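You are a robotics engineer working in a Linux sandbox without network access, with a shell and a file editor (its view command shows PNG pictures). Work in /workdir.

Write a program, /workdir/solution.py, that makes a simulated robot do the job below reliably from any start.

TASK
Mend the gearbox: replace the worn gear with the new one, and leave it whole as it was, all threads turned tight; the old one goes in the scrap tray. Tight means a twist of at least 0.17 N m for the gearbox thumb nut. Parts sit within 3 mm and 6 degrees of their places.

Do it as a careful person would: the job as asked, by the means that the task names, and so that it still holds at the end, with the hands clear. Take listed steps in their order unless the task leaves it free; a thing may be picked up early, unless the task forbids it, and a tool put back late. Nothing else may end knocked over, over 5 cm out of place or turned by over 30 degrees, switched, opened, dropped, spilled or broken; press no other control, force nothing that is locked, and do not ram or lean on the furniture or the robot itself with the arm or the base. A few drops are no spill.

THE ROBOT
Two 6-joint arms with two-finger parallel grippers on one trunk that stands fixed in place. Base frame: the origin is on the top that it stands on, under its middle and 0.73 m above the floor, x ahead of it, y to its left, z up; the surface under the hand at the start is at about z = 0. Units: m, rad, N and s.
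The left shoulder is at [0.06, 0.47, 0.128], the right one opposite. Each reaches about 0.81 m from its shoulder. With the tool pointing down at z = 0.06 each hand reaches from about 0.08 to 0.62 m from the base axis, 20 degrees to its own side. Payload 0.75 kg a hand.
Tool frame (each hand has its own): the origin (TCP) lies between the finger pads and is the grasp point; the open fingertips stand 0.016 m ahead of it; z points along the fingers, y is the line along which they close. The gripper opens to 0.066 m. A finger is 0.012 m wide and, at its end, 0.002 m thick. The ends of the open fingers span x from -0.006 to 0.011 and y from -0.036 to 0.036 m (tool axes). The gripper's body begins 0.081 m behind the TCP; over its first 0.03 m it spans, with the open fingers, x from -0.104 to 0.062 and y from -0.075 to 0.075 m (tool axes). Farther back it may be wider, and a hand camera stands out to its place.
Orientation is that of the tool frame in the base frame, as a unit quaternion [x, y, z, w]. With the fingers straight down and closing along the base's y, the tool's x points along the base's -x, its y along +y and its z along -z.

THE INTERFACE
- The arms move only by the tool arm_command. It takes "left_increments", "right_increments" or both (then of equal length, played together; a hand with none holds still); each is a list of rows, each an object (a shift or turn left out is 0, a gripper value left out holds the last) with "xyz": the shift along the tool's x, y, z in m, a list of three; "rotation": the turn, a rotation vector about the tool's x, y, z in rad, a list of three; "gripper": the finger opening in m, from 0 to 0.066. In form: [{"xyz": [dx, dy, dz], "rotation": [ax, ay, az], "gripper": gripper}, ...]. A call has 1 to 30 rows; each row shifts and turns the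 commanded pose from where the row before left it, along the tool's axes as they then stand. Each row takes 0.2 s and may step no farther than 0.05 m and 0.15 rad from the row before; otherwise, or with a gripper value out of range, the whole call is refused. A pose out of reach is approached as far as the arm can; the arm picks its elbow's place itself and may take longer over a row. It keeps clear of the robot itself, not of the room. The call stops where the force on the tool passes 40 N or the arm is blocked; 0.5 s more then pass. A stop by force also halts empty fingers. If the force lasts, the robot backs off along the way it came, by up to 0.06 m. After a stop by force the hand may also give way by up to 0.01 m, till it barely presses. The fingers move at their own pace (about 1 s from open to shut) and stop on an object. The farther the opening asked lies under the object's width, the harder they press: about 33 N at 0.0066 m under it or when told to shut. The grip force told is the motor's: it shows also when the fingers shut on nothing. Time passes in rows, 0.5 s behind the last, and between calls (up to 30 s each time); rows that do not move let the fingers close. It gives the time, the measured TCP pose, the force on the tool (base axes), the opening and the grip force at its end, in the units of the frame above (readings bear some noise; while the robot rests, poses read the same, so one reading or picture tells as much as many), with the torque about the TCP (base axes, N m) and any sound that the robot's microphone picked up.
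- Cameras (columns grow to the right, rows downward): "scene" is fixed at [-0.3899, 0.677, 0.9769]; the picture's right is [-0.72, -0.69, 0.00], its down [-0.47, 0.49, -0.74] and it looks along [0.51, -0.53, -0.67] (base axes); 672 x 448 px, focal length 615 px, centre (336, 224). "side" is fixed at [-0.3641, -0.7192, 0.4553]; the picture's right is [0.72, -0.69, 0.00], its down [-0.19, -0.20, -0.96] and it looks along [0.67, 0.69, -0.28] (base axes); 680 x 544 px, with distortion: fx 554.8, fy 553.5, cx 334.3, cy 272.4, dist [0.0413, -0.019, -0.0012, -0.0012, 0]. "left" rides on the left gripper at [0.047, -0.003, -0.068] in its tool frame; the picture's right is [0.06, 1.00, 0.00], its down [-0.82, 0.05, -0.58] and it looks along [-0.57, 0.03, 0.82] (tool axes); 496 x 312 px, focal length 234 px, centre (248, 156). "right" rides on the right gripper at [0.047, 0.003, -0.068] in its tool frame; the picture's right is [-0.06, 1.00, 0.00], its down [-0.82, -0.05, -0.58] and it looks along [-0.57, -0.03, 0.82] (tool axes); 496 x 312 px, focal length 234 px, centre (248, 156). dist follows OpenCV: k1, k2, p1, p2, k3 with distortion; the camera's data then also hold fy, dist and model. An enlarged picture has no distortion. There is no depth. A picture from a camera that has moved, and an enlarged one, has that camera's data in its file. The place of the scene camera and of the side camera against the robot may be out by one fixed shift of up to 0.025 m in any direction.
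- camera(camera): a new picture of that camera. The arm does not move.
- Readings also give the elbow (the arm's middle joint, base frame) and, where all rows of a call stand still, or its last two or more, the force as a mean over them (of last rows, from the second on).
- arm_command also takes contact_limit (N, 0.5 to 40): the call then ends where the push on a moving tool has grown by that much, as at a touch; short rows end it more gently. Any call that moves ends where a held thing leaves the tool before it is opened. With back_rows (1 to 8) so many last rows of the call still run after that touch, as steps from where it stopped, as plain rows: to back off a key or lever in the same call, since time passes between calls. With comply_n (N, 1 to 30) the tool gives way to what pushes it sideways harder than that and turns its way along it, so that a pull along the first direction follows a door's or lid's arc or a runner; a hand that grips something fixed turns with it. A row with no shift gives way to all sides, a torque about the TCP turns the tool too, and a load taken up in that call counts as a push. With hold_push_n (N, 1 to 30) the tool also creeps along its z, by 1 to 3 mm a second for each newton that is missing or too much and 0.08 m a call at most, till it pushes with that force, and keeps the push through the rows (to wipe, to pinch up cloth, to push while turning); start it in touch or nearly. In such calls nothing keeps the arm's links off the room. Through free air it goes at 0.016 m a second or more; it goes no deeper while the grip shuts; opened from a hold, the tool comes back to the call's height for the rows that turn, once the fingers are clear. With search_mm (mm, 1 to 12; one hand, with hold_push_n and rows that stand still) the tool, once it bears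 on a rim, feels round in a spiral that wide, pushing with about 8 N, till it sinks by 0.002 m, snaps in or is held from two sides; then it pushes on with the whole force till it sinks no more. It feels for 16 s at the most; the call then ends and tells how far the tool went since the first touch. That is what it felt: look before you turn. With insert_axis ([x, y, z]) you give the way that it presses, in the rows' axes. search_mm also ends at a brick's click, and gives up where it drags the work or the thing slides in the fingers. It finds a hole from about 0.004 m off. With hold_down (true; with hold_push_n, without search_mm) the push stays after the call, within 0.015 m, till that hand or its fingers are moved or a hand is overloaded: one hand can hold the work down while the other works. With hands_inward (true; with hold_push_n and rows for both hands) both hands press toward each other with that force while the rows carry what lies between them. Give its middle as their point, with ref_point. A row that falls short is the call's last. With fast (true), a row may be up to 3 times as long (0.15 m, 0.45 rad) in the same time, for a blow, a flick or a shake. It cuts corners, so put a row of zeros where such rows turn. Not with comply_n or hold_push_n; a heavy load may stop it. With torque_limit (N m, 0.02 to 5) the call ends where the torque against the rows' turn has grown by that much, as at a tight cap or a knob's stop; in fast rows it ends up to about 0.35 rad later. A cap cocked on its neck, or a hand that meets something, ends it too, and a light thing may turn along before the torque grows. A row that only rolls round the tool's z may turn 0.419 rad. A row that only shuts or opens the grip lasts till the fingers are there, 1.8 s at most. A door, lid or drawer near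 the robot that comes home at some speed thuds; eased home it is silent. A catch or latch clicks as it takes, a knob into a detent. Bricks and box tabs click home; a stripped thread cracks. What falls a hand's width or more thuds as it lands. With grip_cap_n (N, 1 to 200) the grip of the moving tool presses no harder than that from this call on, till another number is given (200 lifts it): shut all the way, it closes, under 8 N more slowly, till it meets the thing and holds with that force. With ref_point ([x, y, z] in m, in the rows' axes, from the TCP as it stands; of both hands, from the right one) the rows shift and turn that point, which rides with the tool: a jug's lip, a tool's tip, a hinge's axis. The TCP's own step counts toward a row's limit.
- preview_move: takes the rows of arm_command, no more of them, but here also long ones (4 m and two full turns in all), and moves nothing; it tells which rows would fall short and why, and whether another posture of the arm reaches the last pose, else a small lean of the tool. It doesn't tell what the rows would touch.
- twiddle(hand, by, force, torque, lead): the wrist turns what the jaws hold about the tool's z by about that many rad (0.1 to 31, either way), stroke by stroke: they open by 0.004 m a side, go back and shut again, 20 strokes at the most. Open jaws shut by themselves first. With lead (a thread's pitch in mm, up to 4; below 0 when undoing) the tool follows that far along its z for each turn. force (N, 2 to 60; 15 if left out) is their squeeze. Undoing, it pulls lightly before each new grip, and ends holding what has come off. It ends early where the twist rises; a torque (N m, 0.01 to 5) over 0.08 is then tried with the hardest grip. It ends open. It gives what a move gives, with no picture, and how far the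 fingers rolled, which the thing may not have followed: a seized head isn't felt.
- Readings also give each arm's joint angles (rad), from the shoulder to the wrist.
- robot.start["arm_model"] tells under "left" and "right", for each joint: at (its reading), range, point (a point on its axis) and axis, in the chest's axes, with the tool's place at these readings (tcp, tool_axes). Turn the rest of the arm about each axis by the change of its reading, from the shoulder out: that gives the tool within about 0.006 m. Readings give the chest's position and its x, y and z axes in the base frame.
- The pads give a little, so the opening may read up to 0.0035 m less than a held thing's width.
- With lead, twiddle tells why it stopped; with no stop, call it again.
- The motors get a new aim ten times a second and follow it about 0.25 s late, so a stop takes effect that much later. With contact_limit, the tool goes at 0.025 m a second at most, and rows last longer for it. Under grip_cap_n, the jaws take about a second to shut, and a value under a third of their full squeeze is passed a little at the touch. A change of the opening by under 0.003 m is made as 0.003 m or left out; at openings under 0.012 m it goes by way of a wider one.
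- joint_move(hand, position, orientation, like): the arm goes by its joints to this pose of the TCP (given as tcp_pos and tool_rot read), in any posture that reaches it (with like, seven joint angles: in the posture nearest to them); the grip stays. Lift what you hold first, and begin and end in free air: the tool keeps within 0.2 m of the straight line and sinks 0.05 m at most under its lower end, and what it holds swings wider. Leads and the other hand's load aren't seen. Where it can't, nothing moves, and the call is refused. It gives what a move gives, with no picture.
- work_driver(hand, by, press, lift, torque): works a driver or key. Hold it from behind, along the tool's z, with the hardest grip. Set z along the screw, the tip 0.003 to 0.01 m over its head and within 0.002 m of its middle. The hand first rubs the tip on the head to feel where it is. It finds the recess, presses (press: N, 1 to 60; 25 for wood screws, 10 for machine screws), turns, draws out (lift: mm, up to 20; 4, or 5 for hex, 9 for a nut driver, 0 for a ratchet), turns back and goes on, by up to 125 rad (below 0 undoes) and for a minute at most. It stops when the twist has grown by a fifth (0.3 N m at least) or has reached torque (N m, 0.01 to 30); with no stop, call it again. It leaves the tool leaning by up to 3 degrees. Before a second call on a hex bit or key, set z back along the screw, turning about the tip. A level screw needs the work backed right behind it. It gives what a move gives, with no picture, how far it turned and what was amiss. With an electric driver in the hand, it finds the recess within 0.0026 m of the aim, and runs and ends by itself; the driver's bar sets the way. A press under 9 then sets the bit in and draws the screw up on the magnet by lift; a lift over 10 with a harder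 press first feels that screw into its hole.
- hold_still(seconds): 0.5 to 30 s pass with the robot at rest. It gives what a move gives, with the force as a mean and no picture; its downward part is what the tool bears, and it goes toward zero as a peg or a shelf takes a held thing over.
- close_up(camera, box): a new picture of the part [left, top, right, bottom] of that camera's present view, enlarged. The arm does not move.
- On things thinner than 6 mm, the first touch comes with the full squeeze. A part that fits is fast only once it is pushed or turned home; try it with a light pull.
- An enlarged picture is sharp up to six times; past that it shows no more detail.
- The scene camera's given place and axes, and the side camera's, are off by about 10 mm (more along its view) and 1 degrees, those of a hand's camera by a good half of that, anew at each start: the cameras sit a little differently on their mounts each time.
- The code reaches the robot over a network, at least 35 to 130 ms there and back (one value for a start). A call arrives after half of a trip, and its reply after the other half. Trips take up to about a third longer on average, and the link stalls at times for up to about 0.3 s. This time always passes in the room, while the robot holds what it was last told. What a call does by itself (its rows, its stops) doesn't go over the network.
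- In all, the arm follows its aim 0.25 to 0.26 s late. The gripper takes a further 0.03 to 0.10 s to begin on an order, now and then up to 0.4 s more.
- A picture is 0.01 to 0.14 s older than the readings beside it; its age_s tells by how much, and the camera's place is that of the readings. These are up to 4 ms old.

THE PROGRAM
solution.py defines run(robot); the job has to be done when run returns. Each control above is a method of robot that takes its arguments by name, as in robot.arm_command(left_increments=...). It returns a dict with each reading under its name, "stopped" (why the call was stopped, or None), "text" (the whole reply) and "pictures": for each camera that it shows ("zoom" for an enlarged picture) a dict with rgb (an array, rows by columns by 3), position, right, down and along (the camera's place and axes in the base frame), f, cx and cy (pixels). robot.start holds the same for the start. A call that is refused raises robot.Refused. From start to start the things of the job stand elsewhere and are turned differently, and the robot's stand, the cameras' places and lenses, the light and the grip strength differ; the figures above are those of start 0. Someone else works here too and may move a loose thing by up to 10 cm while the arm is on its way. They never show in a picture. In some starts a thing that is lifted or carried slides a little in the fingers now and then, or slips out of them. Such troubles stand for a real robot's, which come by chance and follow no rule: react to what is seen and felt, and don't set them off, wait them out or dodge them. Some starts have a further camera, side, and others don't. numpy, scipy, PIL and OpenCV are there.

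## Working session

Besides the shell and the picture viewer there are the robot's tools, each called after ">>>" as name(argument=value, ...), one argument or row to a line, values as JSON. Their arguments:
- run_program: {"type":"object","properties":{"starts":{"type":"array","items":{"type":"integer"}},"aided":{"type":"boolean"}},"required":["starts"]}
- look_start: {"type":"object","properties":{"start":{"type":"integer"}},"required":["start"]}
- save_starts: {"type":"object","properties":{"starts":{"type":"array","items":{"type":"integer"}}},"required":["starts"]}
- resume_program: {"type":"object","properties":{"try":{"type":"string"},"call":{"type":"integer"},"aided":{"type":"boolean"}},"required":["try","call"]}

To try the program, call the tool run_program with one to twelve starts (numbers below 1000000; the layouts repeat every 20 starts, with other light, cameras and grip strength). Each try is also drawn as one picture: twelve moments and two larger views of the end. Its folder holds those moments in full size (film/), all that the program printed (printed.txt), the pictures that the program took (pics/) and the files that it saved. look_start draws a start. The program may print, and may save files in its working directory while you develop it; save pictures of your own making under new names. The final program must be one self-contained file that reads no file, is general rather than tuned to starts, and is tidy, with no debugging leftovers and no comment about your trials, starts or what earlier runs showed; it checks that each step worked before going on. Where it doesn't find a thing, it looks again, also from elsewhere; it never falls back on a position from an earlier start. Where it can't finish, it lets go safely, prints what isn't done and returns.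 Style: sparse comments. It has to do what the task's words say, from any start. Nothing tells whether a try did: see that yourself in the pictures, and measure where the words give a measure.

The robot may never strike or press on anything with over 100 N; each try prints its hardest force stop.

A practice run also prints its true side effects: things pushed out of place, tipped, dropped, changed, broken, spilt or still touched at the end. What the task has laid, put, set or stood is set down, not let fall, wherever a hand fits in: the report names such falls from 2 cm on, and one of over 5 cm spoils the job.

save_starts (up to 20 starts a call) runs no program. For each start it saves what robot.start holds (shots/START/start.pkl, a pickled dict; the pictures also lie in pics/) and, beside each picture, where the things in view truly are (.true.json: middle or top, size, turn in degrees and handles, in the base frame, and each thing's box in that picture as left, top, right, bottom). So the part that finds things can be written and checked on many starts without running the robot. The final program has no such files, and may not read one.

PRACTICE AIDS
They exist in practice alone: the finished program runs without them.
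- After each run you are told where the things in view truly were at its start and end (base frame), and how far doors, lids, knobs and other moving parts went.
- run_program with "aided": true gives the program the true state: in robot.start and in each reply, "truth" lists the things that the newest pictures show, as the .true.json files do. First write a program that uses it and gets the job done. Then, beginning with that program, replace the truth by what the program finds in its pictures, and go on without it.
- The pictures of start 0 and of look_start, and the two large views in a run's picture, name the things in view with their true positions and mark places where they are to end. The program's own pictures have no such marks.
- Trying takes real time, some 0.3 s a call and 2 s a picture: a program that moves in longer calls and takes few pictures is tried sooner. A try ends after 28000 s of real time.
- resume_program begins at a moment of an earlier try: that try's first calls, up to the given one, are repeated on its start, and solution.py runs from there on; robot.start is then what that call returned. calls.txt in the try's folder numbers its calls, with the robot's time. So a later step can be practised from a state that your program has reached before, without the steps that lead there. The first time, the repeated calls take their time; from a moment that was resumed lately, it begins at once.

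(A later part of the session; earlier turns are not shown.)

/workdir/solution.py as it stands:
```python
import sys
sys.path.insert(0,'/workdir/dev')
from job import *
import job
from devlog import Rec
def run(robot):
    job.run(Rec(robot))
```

>>> run_program(
  starts=[82,84,88,89,93,94,97,98,100,101,102,107],
  aided=true,
)

```text
start 82: the program ran to its end; ended at 648 s after 359 calls; force stops 0; side effects: none; picture: runs/019_start82/film.png
truly, at the start (base frame, m): output gear middle [0.175, -0.151, 0.048], turned -90.0 degrees; new gear middle [0.267, -0.354, 0.015], turned -6.0 degrees; middle gear middle [0.175, -0.115, 0.058], turned -90.0 degrees; bearing bridge middle [0.175, -0.115, 0.077], turned -90.0 degrees; gearbox thumb nut middle [0.175, -0.027, 0.089], turned -90.0 degrees; gearbox thumb nut middle [0.175, -0.203, 0.089], turned -90.0 degrees; worn gear middle [0.175, -0.079, 0.053], turned -90.0 degrees; scrap top [0.175, 0.063, 0.013], turned -90.0 degrees; dust cloth middle [0.351, 0.274, 0.001], its own corners [[0.218, 0.41, 0.002], [0.214, 0.15, 0.001], [0.477, 0.143, 0.001], [0.48, 0.403, 0.002]], 100% lying open; gearbox leaflet middle [0.481, -0.131, 0.133], turned -88.0 degrees; gearbox case middle [0.2, -0.115, 0.049], turned -90.0 degrees; gearbox board middle [0.21, -0.115, 0.005], turned -90.0 degrees
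truly, at the end (base frame, m): output gear middle [0.174, -0.151, 0.048], turned -90.0 degrees; new gear middle [0.174, -0.08, 0.053], turned -7.0 degrees; middle gear middle [0.174, -0.115, 0.058], turned -90.0 degrees; bearing bridge middle [0.173, -0.116, 0.077], turned -90.0 degrees; gearbox thumb nut middle [0.173, -0.028, 0.089], turned 43.0 degrees; gearbox thumb nut middle [0.174, -0.204, 0.089], turned 38.0 degrees; worn gear middle [0.178, 0.066, 0.023], turned -60.0 degrees; scrap top [0.176, 0.065, 0.013], turned -90.0 degrees; dust cloth middle [0.351, 0.274, 0.001], its own corners [[0.218, 0.41, 0.002], [0.214, 0.15, 0.001], [0.477, 0.143, 0.001], [0.48, 0.403, 0.002]], 100% lying open; gearbox leaflet middle [0.481, -0.131, 0.133], turned -88.0 degrees; gearbox board middle [0.211, -0.113, 0.005], turned -90.0 degrees; gearbox case middle [0.198, -0.116, 0.049], turned -90.0 degrees; scrap tray middle [0.176, 0.065, 0.02], turned -90.0 degrees
The gearbox is mended.

start 84: the program ran to its end; ended at 692 s after 387 calls; force stops 0; side effects: none; picture: runs/019_start84/film.png
truly, at the start (base frame, m): output gear middle [0.175, -0.001, 0.048], turned -90.0 degrees; new gear middle [0.248, -0.208, 0.014], turned 92.0 degrees; middle gear middle [0.175, 0.035, 0.058], turned -90.0 degrees; bearing bridge middle [0.175, 0.035, 0.077], turned -90.0 degrees; gearbox thumb nut middle [0.175, 0.123, 0.089], turned -90.0 degrees; gearbox thumb nut middle [0.175, -0.053, 0.089], turned -90.0 degrees; worn gear middle [0.175, 0.071, 0.053], turned -90.0 degrees; scrap top [0.175, 0.213, 0.013], turned -90.0 degrees; dust cloth middle [0.351, 0.424, 0.001], its own corners [[0.218, 0.56, 0.002], [0.214, 0.3, 0.001], [0.477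, 0.293, 0.001], [0.48, 0.553, 0.002]], 100% lying open; scrap tray middle [0.175, 0.213, 0.02], turned -90.0 degrees
truly, at the end (base frame, m): output gear middle [0.175, -0.001, 0.048], turned -91.0 degrees; new gear middle [0.177, 0.07, 0.053], turned 90.0 degrees; middle gear middle [0.176, 0.034, 0.058], turned -91.0 degrees; bearing bridge middle [0.177, 0.034, 0.077], turned -91.0 degrees; gearbox thumb nut middle [0.178, 0.123, 0.089], turned 40.0 degrees; gearbox thumb nut middle [0.174, -0.053, 0.089], turned 44.0 degrees; worn gear middle [0.174, 0.208, 0.023], turned -91.0 degrees; scrap top [0.176, 0.21, 0.013], turned -90.0 degrees; dust cloth middle [0.351, 0.424, 0.001], its own corners [[0.218, 0.56, 0.002], [0.214, 0.3, 0.001], [0.477, 0.293, 0.001], [0.48, 0.553, 0.002]], 100% lying open; scrap tray middle [0.176, 0.21, 0.02], turned -90.0 degrees; gearbox leaflet middle [0.488, 0.035, 0.133], turned -91.0 degrees; gearbox case middle [0.201, 0.034, 0.049], turned -91.0 degrees
Trying again: the thumb nut is not where it was
The gearbox is mended.

start 88: the program ran to its end; ended at 743 s after 408 calls; force stops 0; side effects: none; picture: runs/019_start88/film.png
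truly, at the start (base frame, m): output gear middle [0.225, -0.101, 0.048], turned -90.0 degrees; new gear middle [0.341, -0.256, 0.019], turned 24.0 degrees; middle gear middle [0.225, -0.065, 0.058], turned -90.0 degrees; bearing bridge middle [0.225, -0.065, 0.077], turned -90.0 degrees; gearbox thumb nut middle [0.225, 0.023, 0.089], turned -90.0 degrees; gearbox thumb nut middle [0.225, -0.153, 0.089], turned -90.0 degrees; worn gear middle [0.225, -0.029, 0.053], turned -90.0 degrees; scrap top [0.225, 0.113, 0.013], turned -90.0 degrees; gearbox leaflet middle [0.532, -0.062, 0.133], turned -91.0 degrees; scrap tray middle [0.225, 0.113, 0.02], turned -90.0 degrees; gearbox case middle [0.25, -0.065, 0.049], turned -90.0 degrees; gearbox board middle [0.26, -0.065, 0.005], turned -90.0 degrees; dust cloth middle [0.401, 0.324, 0.001], its own corners [[0.268, 0.46, 0.002], [0.264, 0.2, 0.001], [0.527, 0.193, 0.001], [0.53, 0.453, 0.002]], 100% lying open
truly, at the end (base frame, m): output gear middle [0.229, -0.101, 0.048], turned -89.0 degrees; new gear middle [0.228, -0.029, 0.053], turned 24.0 degrees; middle gear middle [0.229, -0.065, 0.058], turned -89.0 degrees; bearing bridge middle [0.229, -0.065, 0.077], turned -89.0 degrees; gearbox thumb nut middle [0.227, 0.023, 0.089], turned 39.0 degrees; gearbox thumb nut middle [0.229, -0.153, 0.089], turned 44.0 degrees; worn gear middle [0.227, 0.109, 0.023], turned -89.0 degrees; scrap top [0.226, 0.112, 0.013], turned -90.0 degrees; dust cloth middle [0.401, 0.324, 0.001], its own corners [[0.268, 0.46, 0.002], [0.264, 0.2, 0.001], [0.527, 0.193, 0.001], [0.53, 0.453, 0.002]], 100% lying open; scrap tray middle [0.226, 0.112, 0.02], turned -90.0 degrees; gearbox leaflet middle [0.532, -0.062, 0.133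], turned -91.0 degrees; gearbox board middle [0.262, -0.067, 0.005], turned -90.0 degrees; gearbox case middle [0.253, -0.065, 0.049], turned -89.0 degrees
Trying again: stopped in row 14 (right hand): the held thing left the tool
Trying again: the middle gear slid in the fingers
The gearbox is mended.

start 89: the program ran to its end; ended at 673 s after 364 calls; force stops 0; side effects: none; picture: runs/019_start89/film.png
truly, at the start (base frame, m): output gear middle [0.225, -0.101, 0.048], turned -90.0 degrees; new gear middle [0.375, -0.238, 0.019], turned -29.0 degrees; middle gear middle [0.225, -0.065, 0.058], turned -90.0 degrees; bearing bridge middle [0.225, -0.065, 0.077], turned -90.0 degrees; gearbox thumb nut middle [0.225, 0.023, 0.089], turned -90.0 degrees; gearbox thumb nut middle [0.225, -0.153, 0.089], turned -90.0 degrees; worn gear middle [0.225, -0.029, 0.053], turned -90.0 degrees; scrap top [0.225, 0.113, 0.013], turned -90.0 degrees; gearbox case middle [0.25, -0.065, 0.049], turned -90.0 degrees; gearbox board middle [0.26, -0.065, 0.005], turned -90.0 degrees; scrap tray middle [0.225, 0.113, 0.02], turned -90.0 degrees; gearbox leaflet middle [0.534, -0.078, 0.133], turned -91.0 degrees; dust cloth middle [0.401, 0.324, 0.001], its own corners [[0.268, 0.46, 0.002], [0.264, 0.2, 0.001], [0.527, 0.193, 0.001], [0.53, 0.453, 0.002]], 100% lying open
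truly, at the end (base frame, m): output gear middle [0.225, -0.096, 0.048], turned -91.0 degrees; new gear middle [0.227, -0.024, 0.053], turned -30.0 degrees; middle gear middle [0.226, -0.06, 0.058], turned -91.0 degrees; bearing bridge middle [0.226, -0.06, 0.077], turned -91.0 degrees; gearbox thumb nut middle [0.228, 0.028, 0.089], turned 39.0 degrees; gearbox thumb nut middle [0.225, -0.148, 0.089], turned 47.0 degrees; worn gear middle [0.225, 0.111, 0.023], turned -90.0 degrees; scrap top [0.226, 0.114, 0.013], turned -90.0 degrees; dust cloth middle [0.401, 0.324, 0.001], its own corners [[0.268, 0.46, 0.002], [0.264, 0.2, 0.001], [0.527, 0.193, 0.001], [0.53, 0.453, 0.002]], 100% lying open; scrap tray middle [0.226, 0.114, 0.02], turned -90.0 degrees; gearbox leaflet middle [0.534, -0.078, 0.133], turned -91.0 degrees; gearbox board middle [0.261, -0.063, 0.005], turned -90.0 degrees; gearbox case middle [0.251, -0.061, 0.049], turned -91.0 degrees
The gearbox is mended.

start 93: the program ran to its end; ended at 654 s after 362 calls; force stops 0; side effects: none; picture: runs/019_start93/film.png
truly, at the start (base frame, m): output gear middle [0.175, -0.101, 0.048], turned -90.0 degrees; new gear middle [0.305, -0.162, 0.019], turned -110.0 degrees; middle gear middle [0.175, -0.065, 0.058], turned -90.0 degrees; bearing bridge middle [0.175, -0.065, 0.077], turned -90.0 degrees; gearbox thumb nut middle [0.175, 0.023, 0.089], turned -90.0 degrees; gearbox thumb nut middle [0.175, -0.153, 0.089], turned -90.0 degrees; worn gear middle [0.175, -0.029, 0.053], turned -90.0 degrees; scrap top [0.175, 0.113, 0.013], turned -90.0 degrees; gearbox leaflet middle [0.48, -0.063, 0.133], turned -91.0 degrees; scrap tray middle [0.175, 0.113, 0.02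], turned -90.0 degrees; gearbox case middle [0.2, -0.065, 0.049], turned -90.0 degrees; gearbox board middle [0.21, -0.065, 0.005], turned -90.0 degrees; dust cloth middle [0.351, 0.324, 0.001], its own corners [[0.218, 0.46, 0.002], [0.214, 0.2, 0.001], [0.477, 0.193, 0.001], [0.48, 0.453, 0.002]], 100% lying open
truly, at the end (base frame, m): output gear middle [0.177, -0.098, 0.048], turned -91.0 degrees; new gear middle [0.178, -0.026, 0.053], turned -111.0 degrees; middle gear middle [0.177, -0.062, 0.058], turned -91.0 degrees; bearing bridge middle [0.178, -0.062, 0.077], turned -91.0 degrees; gearbox thumb nut middle [0.179, 0.026, 0.089], turned 42.0 degrees; gearbox thumb nut middle [0.176, -0.15, 0.089], turned 39.0 degrees; worn gear middle [0.174, 0.112, 0.023], turned -90.0 degrees; scrap top [0.175, 0.114, 0.013], turned -90.0 degrees; dust cloth middle [0.351, 0.324, 0.001], its own corners [[0.218, 0.46, 0.002], [0.214, 0.2, 0.001], [0.477, 0.193, 0.001], [0.48, 0.453, 0.002]], 100% lying open; gearbox leaflet middle [0.48, -0.063, 0.133], turned -91.0 degrees; scrap tray middle [0.175, 0.114, 0.02], turned -90.0 degrees; gearbox board middle [0.211, -0.063, 0.005], turned -90.0 degrees; gearbox case middle [0.202, -0.062, 0.049], turned -91.0 degrees
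The gearbox is mended.

start 94: the program ran to its end; ended at 633 s after 350 calls; force stops 0; side effects: none; picture: runs/019_start94/film.png
truly, at the start (base frame, m): output gear middle [0.175, -0.151, 0.048], turned -90.0 degrees; new gear middle [0.292, -0.303, 0.019], turned 77.0 degrees; middle gear middle [0.175, -0.115, 0.058], turned -90.0 degrees; bearing bridge middle [0.175, -0.115, 0.077], turned -90.0 degrees; gearbox thumb nut middle [0.175, -0.027, 0.089], turned -90.0 degrees; gearbox thumb nut middle [0.175, -0.203, 0.089], turned -90.0 degrees; worn gear middle [0.175, -0.079, 0.053], turned -90.0 degrees; scrap top [0.175, 0.063, 0.013], turned -90.0 degrees; gearbox leaflet middle [0.475, -0.113, 0.133], turned -90.0 degrees; dust cloth middle [0.351, 0.274, 0.001], its own corners [[0.218, 0.41, 0.002], [0.214, 0.15, 0.001], [0.477, 0.143, 0.001], [0.48, 0.403, 0.002]], 100% lying open; gearbox case middle [0.2, -0.115, 0.049], turned -90.0 degrees; gearbox board middle [0.21, -0.115, 0.005], turned -90.0 degrees
truly, at the end (base frame, m): output gear middle [0.172, -0.152, 0.048], turned -91.0 degrees; new gear middle [0.173, -0.08, 0.053], turned 76.0 degrees; middle gear middle [0.173, -0.116, 0.058], turned -91.0 degrees; bearing bridge middle [0.172, -0.117, 0.077], turned -91.0 degrees; gearbox thumb nut middle [0.173, -0.028, 0.089], turned 74.0 degrees; gearbox thumb nut middle [0.171, -0.204, 0.089], turned 45.0 degrees; worn gear middle [0.174, 0.063, 0.023], turned -59.0 degrees; scrap top [0.175, 0.063, 0.013], turned -90.0 degrees; dust cloth middle [0.351, 0.274, 0.001], its own corners [[0.218, 0.41, 0.002], [0.214, 0.15, 0.001], [0.477, 0.143, 0.001], [0.48, 0.403, 0.002]], 100% lying open; gearbox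 leaflet middle [0.475, -0.113, 0.133], turned -90.0 degrees; gearbox board middle [0.21, -0.115, 0.005], turned -90.0 degrees; gearbox case middle [0.197, -0.117, 0.049], turned -91.0 degrees; scrap tray middle [0.175, 0.063, 0.02], turned -90.0 degrees
The gearbox is mended.

start 97: the program ran to its end; ended at 744 s after 423 calls; force stops 0; side effects: none; picture: runs/019_start97/film.png
truly, at the start (base frame, m): output gear middle [0.325, -0.101, 0.048], turned -90.0 degrees; new gear middle [0.336, -0.216, 0.019], turned -3.0 degrees; middle gear middle [0.325, -0.065, 0.058], turned -90.0 degrees; bearing bridge middle [0.325, -0.065, 0.077], turned -90.0 degrees; gearbox thumb nut middle [0.325, 0.023, 0.089], turned -90.0 degrees; gearbox thumb nut middle [0.325, -0.153, 0.089], turned -90.0 degrees; worn gear middle [0.325, -0.029, 0.053], turned -90.0 degrees; scrap top [0.325, 0.113, 0.013], turned -90.0 degrees; gearbox case middle [0.35, -0.065, 0.049], turned -90.0 degrees; gearbox board middle [0.36, -0.065, 0.005], turned -90.0 degrees; scrap tray middle [0.325, 0.113, 0.02], turned -90.0 degrees; gearbox leaflet middle [0.633, -0.044, 0.133], turned -89.0 degrees; dust cloth middle [0.501, 0.324, 0.001], its own corners [[0.368, 0.46, 0.002], [0.364, 0.2, 0.001], [0.627, 0.193, 0.001], [0.63, 0.453, 0.002]], 100% lying open
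truly, at the end (base frame, m): output gear middle [0.325, -0.1, 0.048], turned -88.0 degrees; new gear middle [0.322, -0.028, 0.053], turned -3.0 degrees; middle gear middle [0.324, -0.064, 0.058], turned -89.0 degrees; bearing bridge middle [0.324, -0.064, 0.077], turned -88.0 degrees; gearbox thumb nut middle [0.321, 0.024, 0.089], turned 48.0 degrees; gearbox thumb nut middle [0.326, -0.152, 0.089], turned 47.0 degrees; worn gear middle [0.326, 0.112, 0.023], turned -98.0 degrees; scrap top [0.325, 0.113, 0.013], turned -90.0 degrees; dust cloth middle [0.501, 0.324, 0.001], its own corners [[0.368, 0.46, 0.002], [0.364, 0.2, 0.001], [0.627, 0.193, 0.001], [0.63, 0.453, 0.002]], 100% lying open; scrap tray middle [0.325, 0.113, 0.02], turned -90.0 degrees; gearbox case middle [0.349, -0.063, 0.049], turned -88.0 degrees; gearbox board middle [0.36, -0.065, 0.005], turned -90.0 degrees
Trying again: stopped in row 5 (right hand): the held thing left the tool
The gearbox is mended.

start 98: the program ran to its end; ended at 687 s after 387 calls; force stops 0; side effects: none; picture: runs/019_start98/film.png
truly, at the start (base frame, m): output gear middle [0.225, -0.101, 0.048], turned -90.0 degrees; new gear middle [0.262, -0.282, 0.019], turned 27.0 degrees; middle gear middle [0.225, -0.065, 0.058], turned -90.0 degrees; bearing bridge middle [0.225, -0.065, 0.077], turned -90.0 degrees; gearbox thumb nut middle [0.225, 0.023, 0.089], turned -90.0 degrees; gearbox thumb nut middle [0.225, -0.153, 0.089], turned -90.0 degrees; worn gear middle [0.225, -0.029, 0.053], turned -90.0 degrees; scrap top [0.225, 0.113, 0.013], turned -90.0 degrees; scrap tray middle [0.225, 0.113, 0.02], turned -90.0 degrees; gearbox case middle [0.25, -0.065, 0.049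], turned -90.0 degrees; gearbox board middle [0.26, -0.065, 0.005], turned -90.0 degrees; gearbox leaflet middle [0.531, -0.069, 0.133], turned -89.0 degrees; dust cloth middle [0.401, 0.324, 0.001], its own corners [[0.268, 0.46, 0.002], [0.264, 0.2, 0.001], [0.527, 0.193, 0.001], [0.53, 0.453, 0.002]], 100% lying open
truly, at the end (base frame, m): output gear middle [0.223, -0.1, 0.048], turned -91.0 degrees; new gear middle [0.224, -0.028, 0.053], turned 26.0 degrees; middle gear middle [0.223, -0.064, 0.058], turned -91.0 degrees; bearing bridge middle [0.223, -0.064, 0.077], turned -91.0 degrees; gearbox thumb nut middle [0.224, 0.024, 0.089], turned 40.0 degrees; gearbox thumb nut middle [0.222, -0.152, 0.089], turned 43.0 degrees; worn gear middle [0.223, 0.11, 0.023], turned -90.0 degrees; scrap top [0.225, 0.113, 0.013], turned -90.0 degrees; dust cloth middle [0.401, 0.324, 0.001], its own corners [[0.268, 0.46, 0.002], [0.264, 0.2, 0.001], [0.527, 0.193, 0.001], [0.53, 0.453, 0.002]], 100% lying open; scrap tray middle [0.225, 0.113, 0.02], turned -90.0 degrees; gearbox leaflet middle [0.531, -0.069, 0.133], turned -89.0 degrees; gearbox board middle [0.261, -0.064, 0.005], turned -90.0 degrees; gearbox case middle [0.248, -0.065, 0.049], turned -91.0 degrees
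Trying again: stopped in row 4 (right hand): the held thing left the tool
The gearbox is mended.

start 100: the program ran to its end; ended at 724 s after 400 calls; force stops 0; side effects: none; picture: runs/019_start100/film.png
truly, at the start (base frame, m): output gear middle [0.175, -0.001, 0.048], turned -90.0 degrees; new gear middle [0.295, -0.178, 0.019], turned 165.0 degrees; middle gear middle [0.175, 0.035, 0.058], turned -90.0 degrees; bearing bridge middle [0.175, 0.035, 0.077], turned -90.0 degrees; gearbox thumb nut middle [0.175, 0.123, 0.089], turned -90.0 degrees; gearbox thumb nut middle [0.175, -0.053, 0.089], turned -90.0 degrees; worn gear middle [0.175, 0.071, 0.053], turned -90.0 degrees; scrap top [0.175, 0.213, 0.013], turned -90.0 degrees; gearbox case middle [0.2, 0.035, 0.049], turned -90.0 degrees; gearbox board middle [0.21, 0.035, 0.005], turned -90.0 degrees; gearbox leaflet middle [0.486, 0.026, 0.133], turned -91.0 degrees; dust cloth middle [0.351, 0.424, 0.001], its own corners [[0.218, 0.56, 0.002], [0.214, 0.3, 0.001], [0.477, 0.293, 0.001], [0.48, 0.553, 0.002]], 100% lying open; scrap tray middle [0.175, 0.213, 0.02], turned -90.0 degrees
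truly, at the end (base frame, m): output gear middle [0.174, -0.001, 0.048], turned -89.0 degrees; new gear middle [0.172, 0.07, 0.053], turned 168.0 degrees; middle gear middle [0.173, 0.034, 0.058], turned -88.0 degrees; bearing bridge middle [0.173, 0.034, 0.077], turned -89.0 degrees; gearbox thumb nut middle [0.171, 0.122, 0.089], turned 41.0 degrees; gearbox thumb nut middle [0.175, -0.054, 0.089], turned 37.0 degrees; worn gear middle [0.176, 0.211, 0.023], turned -90.0 degrees; scrap top [0.175, 0.212, 0.013], turned -90.0 degrees; dust cloth middle [0.351, 0.424, 0.001], its own corners [[0.218, 0.56, 0.002], [0.214, 0.3, 0.001], [0.477, 0.293, 0.001], [0.48, 0.553, 0.002]], 100% lying open; scrap tray middle [0.175, 0.212, 0.02], turned -90.0 degrees; gearbox leaflet middle [0.486, 0.026, 0.133], turned -91.0 degrees; gearbox case middle [0.198, 0.035, 0.049], turned -89.0 degrees; gearbox board middle [0.21, 0.034, 0.005], turned -90.0 degrees
The gearbox is mended.

start 101: the program ran to its end; ended at 666 s after 366 calls; force stops 0; side effects: none; picture: runs/019_start101/film.png
truly, at the start (base frame, m): output gear middle [0.225, -0.051, 0.048], turned -90.0 degrees; new gear middle [0.261, -0.226, 0.019], turned 34.0 degrees; middle gear middle [0.225, -0.015, 0.058], turned -90.0 degrees; bearing bridge middle [0.225, -0.015, 0.077], turned -90.0 degrees; gearbox thumb nut middle [0.225, 0.073, 0.089], turned -90.0 degrees; gearbox thumb nut middle [0.225, -0.103, 0.089], turned -90.0 degrees; worn gear middle [0.225, 0.021, 0.053], turned -90.0 degrees; scrap top [0.225, 0.163, 0.013], turned -90.0 degrees; gearbox leaflet middle [0.528, -0.025, 0.133], turned -89.0 degrees; gearbox case middle [0.25, -0.015, 0.049],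 turned -90.0 degrees; gearbox board middle [0.26, -0.015, 0.005], turned -90.0 degrees; scrap tray middle [0.225, 0.163, 0.02], turned -90.0 degrees; dust cloth middle [0.401, 0.374, 0.001], its own corners [[0.268, 0.51, 0.002], [0.264, 0.25, 0.001], [0.527, 0.243, 0.001], [0.53, 0.503, 0.002]], 100% lying open
truly, at the end (base frame, m): output gear middle [0.221, -0.051, 0.048], turned -91.0 degrees; new gear middle [0.222, 0.02, 0.053], turned 33.0 degrees; middle gear middle [0.222, -0.015, 0.058], turned -91.0 degrees; bearing bridge middle [0.221, -0.015, 0.077], turned -91.0 degrees; gearbox thumb nut middle [0.223, 0.072, 0.089], turned 42.0 degrees; gearbox thumb nut middle [0.22, -0.104, 0.089], turned 36.0 degrees; worn gear middle [0.225, 0.16, 0.023], turned -90.0 degrees; scrap top [0.225, 0.163, 0.013], turned -90.0 degrees; dust cloth middle [0.401, 0.374, 0.001], its own corners [[0.268, 0.51, 0.002], [0.264, 0.25, 0.001], [0.527, 0.243, 0.001], [0.53, 0.503, 0.002]], 100% lying open; scrap tray middle [0.225, 0.163, 0.02], turned -90.0 degrees; gearbox leaflet middle [0.528, -0.025, 0.133], turned -89.0 degrees; gearbox board middle [0.261, -0.015, 0.005], turned -90.0 degrees
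The gearbox is mended.

start 102: the program ran to its end; ended at 679 s after 376 calls; force stops 0; side effects: none; picture: runs/019_start102/film.png
truly, at the start (base frame, m): output gear middle [0.175, -0.151, 0.048], turned -90.0 degrees; new gear middle [0.267, -0.354, 0.015], turned -6.0 degrees; middle gear middle [0.175, -0.115, 0.058], turned -90.0 degrees; bearing bridge middle [0.175, -0.115, 0.077], turned -90.0 degrees; gearbox thumb nut middle [0.175, -0.027, 0.089], turned -90.0 degrees; gearbox thumb nut middle [0.175, -0.203, 0.089], turned -90.0 degrees; worn gear middle [0.175, -0.079, 0.053], turned -90.0 degrees; scrap top [0.175, 0.063, 0.013], turned -90.0 degrees; gearbox leaflet middle [0.481, -0.131, 0.133], turned -88.0 degrees; dust cloth middle [0.351, 0.274, 0.001], its own corners [[0.218, 0.41, 0.002], [0.214, 0.15, 0.001], [0.477, 0.143, 0.001], [0.48, 0.403, 0.002]], 100% lying open; gearbox case middle [0.2, -0.115, 0.049], turned -90.0 degrees; gearbox board middle [0.21, -0.115, 0.005], turned -90.0 degrees
truly, at the end (base frame, m): output gear middle [0.169, -0.155, 0.048], turned -91.0 degrees; new gear middle [0.17, -0.084, 0.053], turned -10.0 degrees; middle gear middle [0.17, -0.119, 0.058], turned -92.0 degrees; bearing bridge middle [0.169, -0.12, 0.077], turned -91.0 degrees; gearbox thumb nut middle [0.171, -0.031, 0.089], turned 13.0 degrees; gearbox thumb nut middle [0.168, -0.207, 0.089], turned 38.0 degrees; worn gear middle [0.175, 0.064, 0.023], turned -60.0 degrees; scrap top [0.175, 0.062, 0.013], turned -90.0 degrees; dust cloth middle [0.351, 0.274, 0.001], its own corners [[0.218, 0.41, 0.002], [0.214, 0.15, 0.001], [0.477, 0.143, 0.001], [0.48, 0.403, 0.002]], 100% lying open; gearbox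 leaflet middle [0.481, -0.131, 0.133], turned -88.0 degrees; gearbox board middle [0.21, -0.115, 0.005], turned -90.0 degrees; gearbox case middle [0.195, -0.12, 0.049], turned -91.0 degrees; scrap tray middle [0.175, 0.062, 0.02], turned -90.0 degrees
The gearbox is mended.

start 107: the program ran to its end; ended at 657 s after 368 calls; force stops 0; side effects: none; picture: runs/019_start107/film.png
truly, at the start (base frame, m): output gear middle [0.175, -0.151, 0.048], turned -90.0 degrees; new gear middle [0.325, -0.299, 0.019], turned -1.0 degrees; middle gear middle [0.175, -0.115, 0.058], turned -90.0 degrees; bearing bridge middle [0.175, -0.115, 0.077], turned -90.0 degrees; gearbox thumb nut middle [0.175, -0.027, 0.089], turned -90.0 degrees; gearbox thumb nut middle [0.175, -0.203, 0.089], turned -90.0 degrees; worn gear middle [0.175, -0.079, 0.053], turned -90.0 degrees; scrap top [0.175, 0.063, 0.013], turned -90.0 degrees; scrap tray middle [0.175, 0.063, 0.02], turned -90.0 degrees; gearbox case middle [0.2, -0.115, 0.049], turned -90.0 degrees; gearbox leaflet middle [0.482, -0.097, 0.133], turned -92.0 degrees; gearbox board middle [0.21, -0.115, 0.005], turned -90.0 degrees; dust cloth middle [0.351, 0.274, 0.001], its own corners [[0.218, 0.41, 0.002], [0.214, 0.15, 0.001], [0.477, 0.143, 0.001], [0.48, 0.403, 0.002]], 100% lying open
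truly, at the end (base frame, m): output gear middle [0.177, -0.15, 0.048], turned -91.0 degrees; new gear middle [0.179, -0.079, 0.053], turned -3.0 degrees; middle gear middle [0.178, -0.115, 0.058], turned -91.0 degrees; bearing bridge middle [0.178, -0.115, 0.077], turned -91.0 degrees; gearbox thumb nut middle [0.179, -0.027, 0.089], turned -162.0 degrees; gearbox thumb nut middle [0.176, -0.203, 0.089], turned 42.0 degrees; worn gear middle [0.176, 0.063, 0.023], turned -60.0 degrees; scrap top [0.176, 0.062, 0.013], turned -90.0 degrees; dust cloth middle [0.351, 0.274, 0.001], its own corners [[0.218, 0.41, 0.002], [0.214, 0.15, 0.001], [0.477, 0.143, 0.001], [0.48, 0.403, 0.002]], 100% lying open; gearbox leaflet middle [0.482, -0.097, 0.133], turned -92.0 degrees; gearbox board middle [0.211, -0.116, 0.005], turned -90.0 degrees; gearbox case middle [0.203, -0.115, 0.049], turned -91.0 degrees; scrap tray middle [0.176, 0.062, 0.02], turned -90.0 degrees
The gearbox is mended.
```

```bash
cd /workdir; python3 dev/summ.py 019 | grep -v TIGHTENED; for s in 94 102 107; do echo == $s; awk '/STEP 9/,/STEP 10/' runs/019_start$s/log.txt | grep -E "^(ENTER|PULL|NUT|STROKE|TIGHT|TROUBLE|    STOP)" | cut -c1-70 | awk '/^TIGHT /{printf "%s/%s/%s ",$2,$3,$4*1000; next} {print}'; done
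```

```text
## 019_start100 0 50 150 253 283 305 331 403 442 469 590
   3 LAY bridge 280.3 [0.337 0.103 0.009] short 3.0 [-3.7 5.2 9.7]
   6 ENTER new gear 35.7 [0.4 1.2 9.5]
   6 HOLD new gear [ 0.1 -0.1 -1.6] 1.1
## 019_start101 0 29 132 233 253 275 310 346 375 407 536
## 019_start102 0 29 145 241 264 286 312 346 371 404 547
   1 PULL 2.1 height 6.43 seen 7.2 [ 0.1 3.8 -0.2]
   8 HOLD bridge [0.9 0.1 1.6] 0.4
   9 NUT 5.13 seen 3.18
## 019_start107 0 46 138 223 245 266 290 327 353 377 525
   1 NUT 3.68 seen 2.41
   9 ENTER thumb nut 6.8 [ 2.3 -3.4 7.8]
## 019_start82 0 27 135 219 239 260 284 325 354 387 520
   9 NUT 5.13 seen 3.8
   9 NUT 3.29 seen 2.07
   10 ENTER thumb nut 6.6 [-1.6 -1.5 6.7]
## 019_start84 0 24 122 217 245 267 291 349 374 401 554
   9 TROUBLE 404.6 the thumb nut is not where it was
## 019_start88 0 30 138 244 271 293 331 370 428 466 597
   3  STOP 261.3 stopped in row 14 (right hand): the held thing left the tool; the commanded pose is now the measured one
   3 TROUBLE 261.3 stopped in row 14 (right hand): the held thing left the tool
   7 HOLD middle gear [0. 0.1 5.4] 0.9
   7 TROUBLE 397.3 the middle gear slid in the fingers
## 019_start89 0 29 127 220 241 263 296 331 359 392 526
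   3 LAY bridge 238.6 [ 0.365 -0.063 0.009] short 2.6 [-5.1 -8.6 4.8]
   8 HOLD bridge [0.3 0.1 1.6] 0.4
## 019_start93 0 29 125 226 245 269 305 336 363 396 524
## 019_start94 0 26 119 210 232 254 280 310 337 374 498
## 019_start97 0 29 127 223 245 268 332 363 415 444 617
   7  STOP 378.5 stopped in row 5 (right hand): the held thing left the tool; the commanded pose is now the measured one
   7 TROUBLE 378.5 stopped in row 5 (right hand): the held thing left the tool
   9 ENTER thumb nut 6.9 [-5.4 9.3 -2. ]
   9 PULL 10.3 height 5.13 seen 15.92 [ 3.6 -6.1 2.7]
   10 ENTER thumb nut 6.7 [1. 0.6 8.3]
## 019_start98 0 30 129 236 260 280 313 346 392 426 555
   6 HOLD new gear [-0.5 -0.4 1.7] 0.8
   7  STOP 357.5 stopped in row 4 (right hand): the held thing left the tool; the commanded pose is now the measured one
   7 TROUBLE 357.5 stopped in row 4 (right hand): the held thing left the tool
== 94
ENTER thumb nut 5.3 [ 0.3 -2.   5.5]
STROKE 408.5 True 0.0227 -2.88 [-0.01, 0.15, 0.01]
PULL 1.2 height 5.13 seen 5.01 [-1.4  5.3 -9.8]
NUT 5.13 seen 4.56
STROKE 422.5 True 0.0227 -2.88 [0.03, 0.0, -0.02]
STROKE 430.4 True 0.0227 -2.882 [-0.2, 0.09, 0.01]
NUT 3.29 seen 2.98
STROKE 438.9 True 0.023 -2.878 [-0.18, -0.03, 0.04]
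STROKE 452.9 True 0.023 -2.878 [-0.11, 0.12, 0.03]
NUT 1.45 seen 0.87
STROKE 468.1 True 0.0229 -2.889 [0.02, 0.17, 0.05]
    STOP 479.1 stopped in row 18 (left hand): the torque grew by the a
STROKE 479.1 False 0.0226 -0.117 [-0.11, 0.12, -0.08]
1.162/0.02/33.6 1.111/0.01/33.6 1.062/0.0/33.6 1.014/0.01/33.6 0.96/0.02/33.6 0.922/0.1/22.9 0.874/0.13/22.9 0.82/0.15/22.9 0.77/0.16/22.9 0.728/0.17/22.9 0.683/0.19/22.9 0.63/0.24/22.9 0.58/0.31/22.9 0.537/0.29/22.9 TIGHTENED friction 0.01 twist 0.27 9 False 33.1
NUT home -0.0005883660772847826
== 102
ENTER thumb nut 5.0 [-0.4  1.2  1.8]
STROKE 433.5 True 0.0225 -2.885 [-0.19, 0.29, 0.05]
PULL 2.3 height 5.13 seen 4.94 [-0.4 -1.4 -6.7]
NUT 5.13 seen 3.18
STROKE 447.1 True 0.0223 -2.886 [-0.24, 0.01, 0.0]
STROKE 457.7 True 0.0223 -2.881 [-0.16, 0.09, 0.05]
NUT 1.34 seen 1.88
STROKE 478.4 True 0.0228 -2.888 [-0.15, 0.01, 0.03]
STROKE 496.4 True 0.0228 -2.886 [-0.1, 0.03, 0.01]
NUT 0.0 seen 0.05
STROKE 514.5 True 0.023 -2.889 [0.14, 0.18, 0.03]
    STOP 525.4 stopped in row 18 (right hand): the torque grew by the 
STROKE 525.4 False 0.0225 -0.064 [0.26, 0.05, -0.09]
1.18/-0.01/33.6 1.125/0.01/33.6 1.078/0.0/33.6 1.025/0.06/33.6 0.982/0.03/33.6 0.934/0.11/23 0.888/0.13/23 0.831/0.11/23 0.785/0.16/23 0.737/0.16/23 0.692/0.16/23 0.644/0.21/23 0.599/0.29/23 0.548/0.26/23 0.504/0.33/23 TIGHTENED friction 0.02 twist 0.27 10 False 32.9
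NUT home -0.0010692454433100657
== 107
ENTER thumb nut 6.8 [ 2.3 -3.4  7.8]
STROKE 417.8 True 0.0229 -2.882 [0.26, -0.17, 0.02]
PULL 3.1 height 5.13 seen 5.87 [-0.7  2.7 -7. ]
NUT 5.13 seen 4.93
STROKE 432.5 True 0.0227 -2.883 [-0.04, -0.04, 0.01]
STROKE 441.7 True 0.0227 -2.884 [0.17, -0.08, 0.0]
NUT 3.29 seen 3.19
STROKE 450.3 True 0.0229 -2.884 [0.1, -0.15, -0.01]
STROKE 459.5 True 0.0231 -2.895 [0.13, -0.13, 0.02]
NUT 1.45 seen 1.52
STROKE 472.4 True 0.0229 -2.896 [-0.09, -0.17, 0.04]
STROKE 494.6 True 0.0227 -2.894 [0.02, -0.25, 0.02]
NUT 0.0 seen -0.03
    STOP 504.2 stopped in row 9 (left hand): the torque grew by the am
STROKE 504.2 False 0.0227 1.524 [-0.01, 0.15, -0.06]
1.164/0.02/33.7 1.118/0.03/33.7 1.062/0.03/33.7 1.019/0.03/33.7 0.965/0.0/33.7 0.921/0.08/22.7 0.871/0.1/22.7 0.828/0.08/22.7 0.773/0.13/22.7 0.732/0.18/22.7 0.676/0.22/22.7 0.631/0.24/22.7 0.586/0.25/22.7 0.531/0.26/22.7 0.485/0.32/22.7 0.435/0.34/22.7 TIGHTENED friction 0.02 twist 0.28 11 False 33.1
NUT home -0.00033090380771345906
```

```bash
cd /workdir; for s in 88 97 98; do echo == $s; grep -v settle runs/019_start$s/log.txt | grep -B4 -A12 "STOP.*left the tool" | sed 's/rest.*//' | cut -c1-220; done
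```

```text
== 88
    went 252.3 3 [0. 0. 0. 0. 0. 0.] short [-0.9  1.5  0.8 -0.3  1.6 -2.4] 
    went 253.5 3 [0. 0. 0. 0. 0. 0.] short [-0.1 -2.4  1.1 -0.8 -1.2  0.2] 
GRIP bridge 254.8 0.0272 [ 0.1 -0.   0.7  1.4 -1.3  2. ]
    went 256.6 6 [ -0.  -19.3 -32.3  -0.4  51.6  -1.2] short [ -2.  -11.1   1.2   3.9   2.1   1.5] 
    STOP 261.3 stopped in row 14 (right hand): the held thing left the tool; the commanded pose is now the measured one
TROUBLE 261.3 stopped in row 14 (right hand): the held thing left the tool
    went 266.6 13 [   0.   -75.5 -201.1   -1.6  276.4   -7.7] short [ 1.2 -8.5 -5.   1.3 -0.8 -1.8] 
candidates bridge [([0.383, -0.077], 1.28), ([0.383, -0.056], 1.18), ([0.383, -0.098], 1.08)]
    went 271.0 9 [ -11.7 -325.2  348.3    0.5  -34.1 -609. ] short [  0.3   2.  -12.7  -0.6   6.2  -1.6] 
 look 130 r 271.0 0.69 116 surprise [ 1.3 -1.  -0.6 -0.1  0.9 -0.3] at [ 84.8 -95.1 177. ] G [227.9 -67.7  -0.6] m [ 0.9 -0.1  0.1 -0. ]
candidates bridge [([0.369, -0.07], 1.56), ([0.369, -0.091], 1.17), ([0.369, -0.049], 1.17)]
 see  130_bridge r 271.0 0.49 135 col 1.00 moved [-3.5 -0.4  4.6  3.3 -4.9 -0.3] at [371.5 -67.3   4.3] tilt 6.0 [([0.366, -0.066, 0.013], 0)]
=== STEP 4 take off the middle gear call 130 clock 271.0 real 466
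    went 275.5 10 [ 273.4  145.   -36.2   -5.9 -123.1  353.1] short [ 0.5  3.7  1.5  5.9 -4.   0.2] 
 look 132 r 275.5 0.55 152 surprise [-0.2  1.1 -0.3 -0.8 -0.3 -0. ] at [  1.1  -0.9 125.2] G [228.  -67.5  -0.5] m [ 1.  -0.1  0.1 -0.1]
    went 278.4 7 [  -2.6   31.8   75.5   12.3 -112.4    8.9] short [-0.3 -2.4  3.6  4.4  0.3 -0.1] 
 look 134 r 278.4 0.59 169 surprise [-0.1 -0.5  0.7  0.7 -0.1  0.2] at [ 0.8  0.8 84.1] G [228.  -67.6  -0.5] m [ 1.  -0.1  0.1 -0.1]
== 97
    went 372.7 3 [0. 0. 0. 0. 0. 0.] short [ 1.4  2.5  0.9 -2.6  1.8 -3.2] 
    went 373.9 3 [0. 0. 0. 0. 0. 0.] short [ 0.3  2.4  1.4 -0.7 -7.3  2.4] 
GRIP middle gear 375.1 0.0145 [ 0.4  0.3 -1.3 -7.3  6.5  2.7]
    went 376.6 4 [ -0.  -12.3  -9.1  -0.7  21.3  -1.2] short [ 1.2 15.3  3.6  0.5 -0.6  5.8] 
    STOP 378.5 stopped in row 5 (right hand): the held thing left the tool; the commanded pose is now the measured one
TROUBLE 378.5 stopped in row 5 (right hand): the held thing left the tool
candidates middle gear [([0.267, -0.213], 1.78), ([0.249, -0.223], 0.5), ([0.284, -0.223], 0.41)]
    went 383.3 8 [ -30.4 -295.6  173.8    1.8  148.8 -565.1] short [ 2.3  7.   1.2 -3.8 -0.4  0.2] 
 look 212 r 383.3 0.49 281 surprise [ 0.6  0.9  1.1 -0.3  0.3 -0.1] at [-123.5 -238.6  181.9] G [322.6 -60.6  -0.4] m [ 1.2 -0.   0.  -0. ]
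candidates middle gear [([0.264, -0.218], 1.9), ([0.244, -0.223], 0.46), ([0.364, -0.258], 0.31)]
 see  213_middle r 383.3 0.67 179 col 1.00 moved [-0.1 -0.2 -0.2  0.2 -0.  -0.4] at [ 264.3 -217.8    9.2] tilt 0.2 [([0.268, -0.223, 0.024], 0)]
    went 387.3 11 [   9.8  418.9  -83.8    0.6 -332.4  621.4] short [ -0.6 -18.6  -0.4   1.4  -1.9  -1.1] 
 see  215_middle r 387.3 0.70 178 col 1.00 moved [ 0.7 -0.5  0.8  0.3  0.2  0.5] at [ 264.6 -218.5    8.4] tilt 0.4 [([0.268, -0.223, 0.024], 0)]
    went 389.6 6 [  -1.7   44.9   53.4    4.7 -115.1    6.9] short [-3.9 -0.8 -7.5 -0.7  5.7  5.5] 
 see  217_middle r 389.6 0.68 141 col 0.85 moved [ 0.5  0.1 -0.   0.6  0.3  0.2] at [ 264.4 -218.8    8.4] tilt 0.6 [([0.268, -0.223, 0.024], 0)]
    went 391.2 3 [0. 0. 0. 0. 0. 0.] short [-0.6 -4.7  1.7  1.2 -0.8  0.4] 
GRIP middle gear 392.4 0.0145 [-0.4  0.2  1.  -1.   8.7 -3.9]
== 98
 see  192_middle r 352.2 0.57 118 col 0.85 moved [ 0.7  0.1 -0.1  0.4 -0.2  0.3] at [ 202.9 -221.3    8.7] tilt 0.5 [([0.208, -0.225, 0.024], 0)]
    went 353.7 3 [0. 0. 0. 0. 0. 0.] short [ 1.3 -1.2  4.5 -0.7 -3.7  2. ] 
    went 354.9 3 [0. 0. 0. 0. 0. 0.] short [ 1.4  1.   0.2 -2.6  0.6 -1.2] 
GRIP middle gear 356.1 0.0144 [-0.4 -0.4 -0.6 -4.  -0.2  1.7]
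    STOP 357.5 stopped in row 4 (right hand): the held thing left the tool; the commanded pose is now the measured one
TROUBLE 357.5 stopped in row 4 (right hand): the held thing left the tool
    went 362.1 11 [  -0.  -122.7 -164.    -3.6  286.6   -8.2] short [-0.   1.  -2.   0.3  1.4 -1.3] 
candidates middle gear [([0.192, -0.208], 1.39), ([0.202, 0.124], 0.59), ([0.177, -0.191], 0.56)]
    went 364.8 7 [   5.  -205.    60.4   -0.6  151.8 -408.4] short [ 1.5  8.1 -8.2 -0.2  4.2 -0.9] 
 look 202 r 364.8 0.47 273 surprise [ 0.8 -0.8 -3.3 -0.1 -0.7 -0.1] at [ -52.5 -214.2  179.4] G [221.8 -60.9   0. ] m [ 0.8  0.1 -0.2  0.2]
candidates middle gear [([0.203, -0.221], 1.96), ([0.183, -0.224], 0.41), ([0.198, -0.241], 0.32)]
 see  203_middle r 364.8 0.58 156 col 1.00 moved [-1.   0.1  1.2  0.4 -0.4  0.2] at [ 203.8 -220.2    7.8] tilt 0.5 [([0.208, -0.224, 0.024], 0)]
    went 368.6 9 [  -5.   293.3   25.    10.4 -313.1  425.1] short [ -0.4 -13.2   5.1  -0.7  -3.2  -2.4] 
 see  205_middle r 368.6 0.62 161 col 1.00 moved [ 0.8 -0.5  1.2  0.8 -0.1  0.5] at [ 204.  -221.1    6.7] tilt 0.8 [([0.208, -0.224, 0.024], 0)]
    went 371.0 6 [  -1.5   53.6   61.9    2.6 -124.6    5.2] short [-2.5 -5.5  4.1  0.7 -0.1  4.7] 
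 see  207_middle r 371.0 0.56 119 col 0.81 moved [ 0.3 -0.2 -0.3  0.9 -0.1  0.2] at [ 203.8 -221.5    7. ] tilt 0.9 [([0.208, -0.224, 0.024], 0)]
    went 372.6 3 [0. 0. 0. 0. 0. 0.] short [ 3.   3.  -3.4 -3.9 -1.3 -4.4] 
```

```bash
cd /workdir; grep -B2 -E "NUT 5.13 seen 3\.[18]|NUT 3.68 seen 2.41|NUT 3.29 seen 2.07" runs/019_start{102,82,107}/log.txt | cut -c1-210; grep -B3 "seen None" runs/018_start60/log.txt | cut -c1-200
```

```text
runs/019_start102/log.txt- look 263 r 440.9 0.67 173 surprise [ 0.5 -1.2  2.   0.3 -0.   0.1] at [  0.2  89.6 101.8] G [ 172.1 -112.2    0. ] m [1.  0.1 0.2 0.3]
runs/019_start102/log.txt- see  263_thumb r 440.9 0.44 86 col 1.00 moved [ 0.3 -0.   1.9  0.1 -0.  -5.6] at [172.2 -23.9  84.2] tilt 0.1 [([0.174, -0.026, 0.095], 0), ([0.339, -0.31, 0.018], 0)]
runs/019_start102/log.txt:NUT 5.13 seen 3.18
--
runs/019_start82/log.txt- look 247 r 423.2 0.63 163 surprise [-0.1 -0.8  1.2  0.2 -0.   0. ] at [  0.5  88.7 102.8] G [ 172.7 -111.5   -0.2] m [ 0.9  0.   0.2 -0.1]
runs/019_start82/log.txt- see  247_thumb r 423.2 0.54 101 col 1.00 moved [ 0.5  0.1  1.3  0.  -0.  -4.8] at [173.3 -23.1  84.8] tilt 0.1 [([0.175, -0.025, 0.095], 0), ([0.337, -0.31, 0.018], 0)]
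runs/019_start82/log.txt:NUT 5.13 seen 3.8
--
runs/019_start82/log.txt- look 259 r 449.7 0.63 158 surprise [ 0.1  0.1  0.2  0.2 -0.1  0.1] at [  0.1  88.  104.2] G [ 172.7 -111.5   -0.2] m [ 0.9  0.   0.2 -0.1]
runs/019_start82/log.txt- see  259_thumb r 449.7 0.52 99 col 1.00 moved [ 0.2  0.   1.2  0.  -0.1 -3.7] at [173.2 -23.3  83.1] tilt 0.1 [([0.175, -0.025, 0.093], 0), ([0.337, -0.31, 0.018], 0)]
runs/019_start82/log.txt:NUT 3.29 seen 2.07
--
runs/019_start107/log.txt- look 049 r 101.4 0.55 187 surprise [-0.3 -0.6 -0.1 -0.  -0.1  0. ] at [  0.6  88.3 102.6] G [ 180.1 -115.3    0.2] m [ 1.1 -0.1  0.   0.3]
runs/019_start107/log.txt- see  049_thumb r 101.4 0.34 65 col 0.91 moved [ 0.2  0.2  1.3  0.1  0.  -4.8] at [180.  -27.2  83.4] tilt 0.1 [([0.175, -0.026, 0.093], 0), ([0.175, -0.202, 0.089], 0)]
runs/019_start107/log.txt:NUT 3.68 seen 2.41
STROKE 504.2 True 0.0227 -2.887 [0.14, -0.13, 0.03]
 look 304 l 508.3 0.72 84 surprise [-1.3 -1.5  0.7 -0.  -0.   0.6] at [  1.1  88.1 104.1] G [178.7  31.9  -1.2] m [0.8 0.1 0.1 0.4]
 see  304_thumb l 508.3 0.30 57 col 1.00 moved [-0.7 -0.6  0.4 -0.   0.3 -3.6] at [181.2 120.6  83.9] tilt 0.3 [([0.178, 0.124, 0.093], 0), ([0.177, -0.116, 0.018], 0)]
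NUT 3.29 seen None
```

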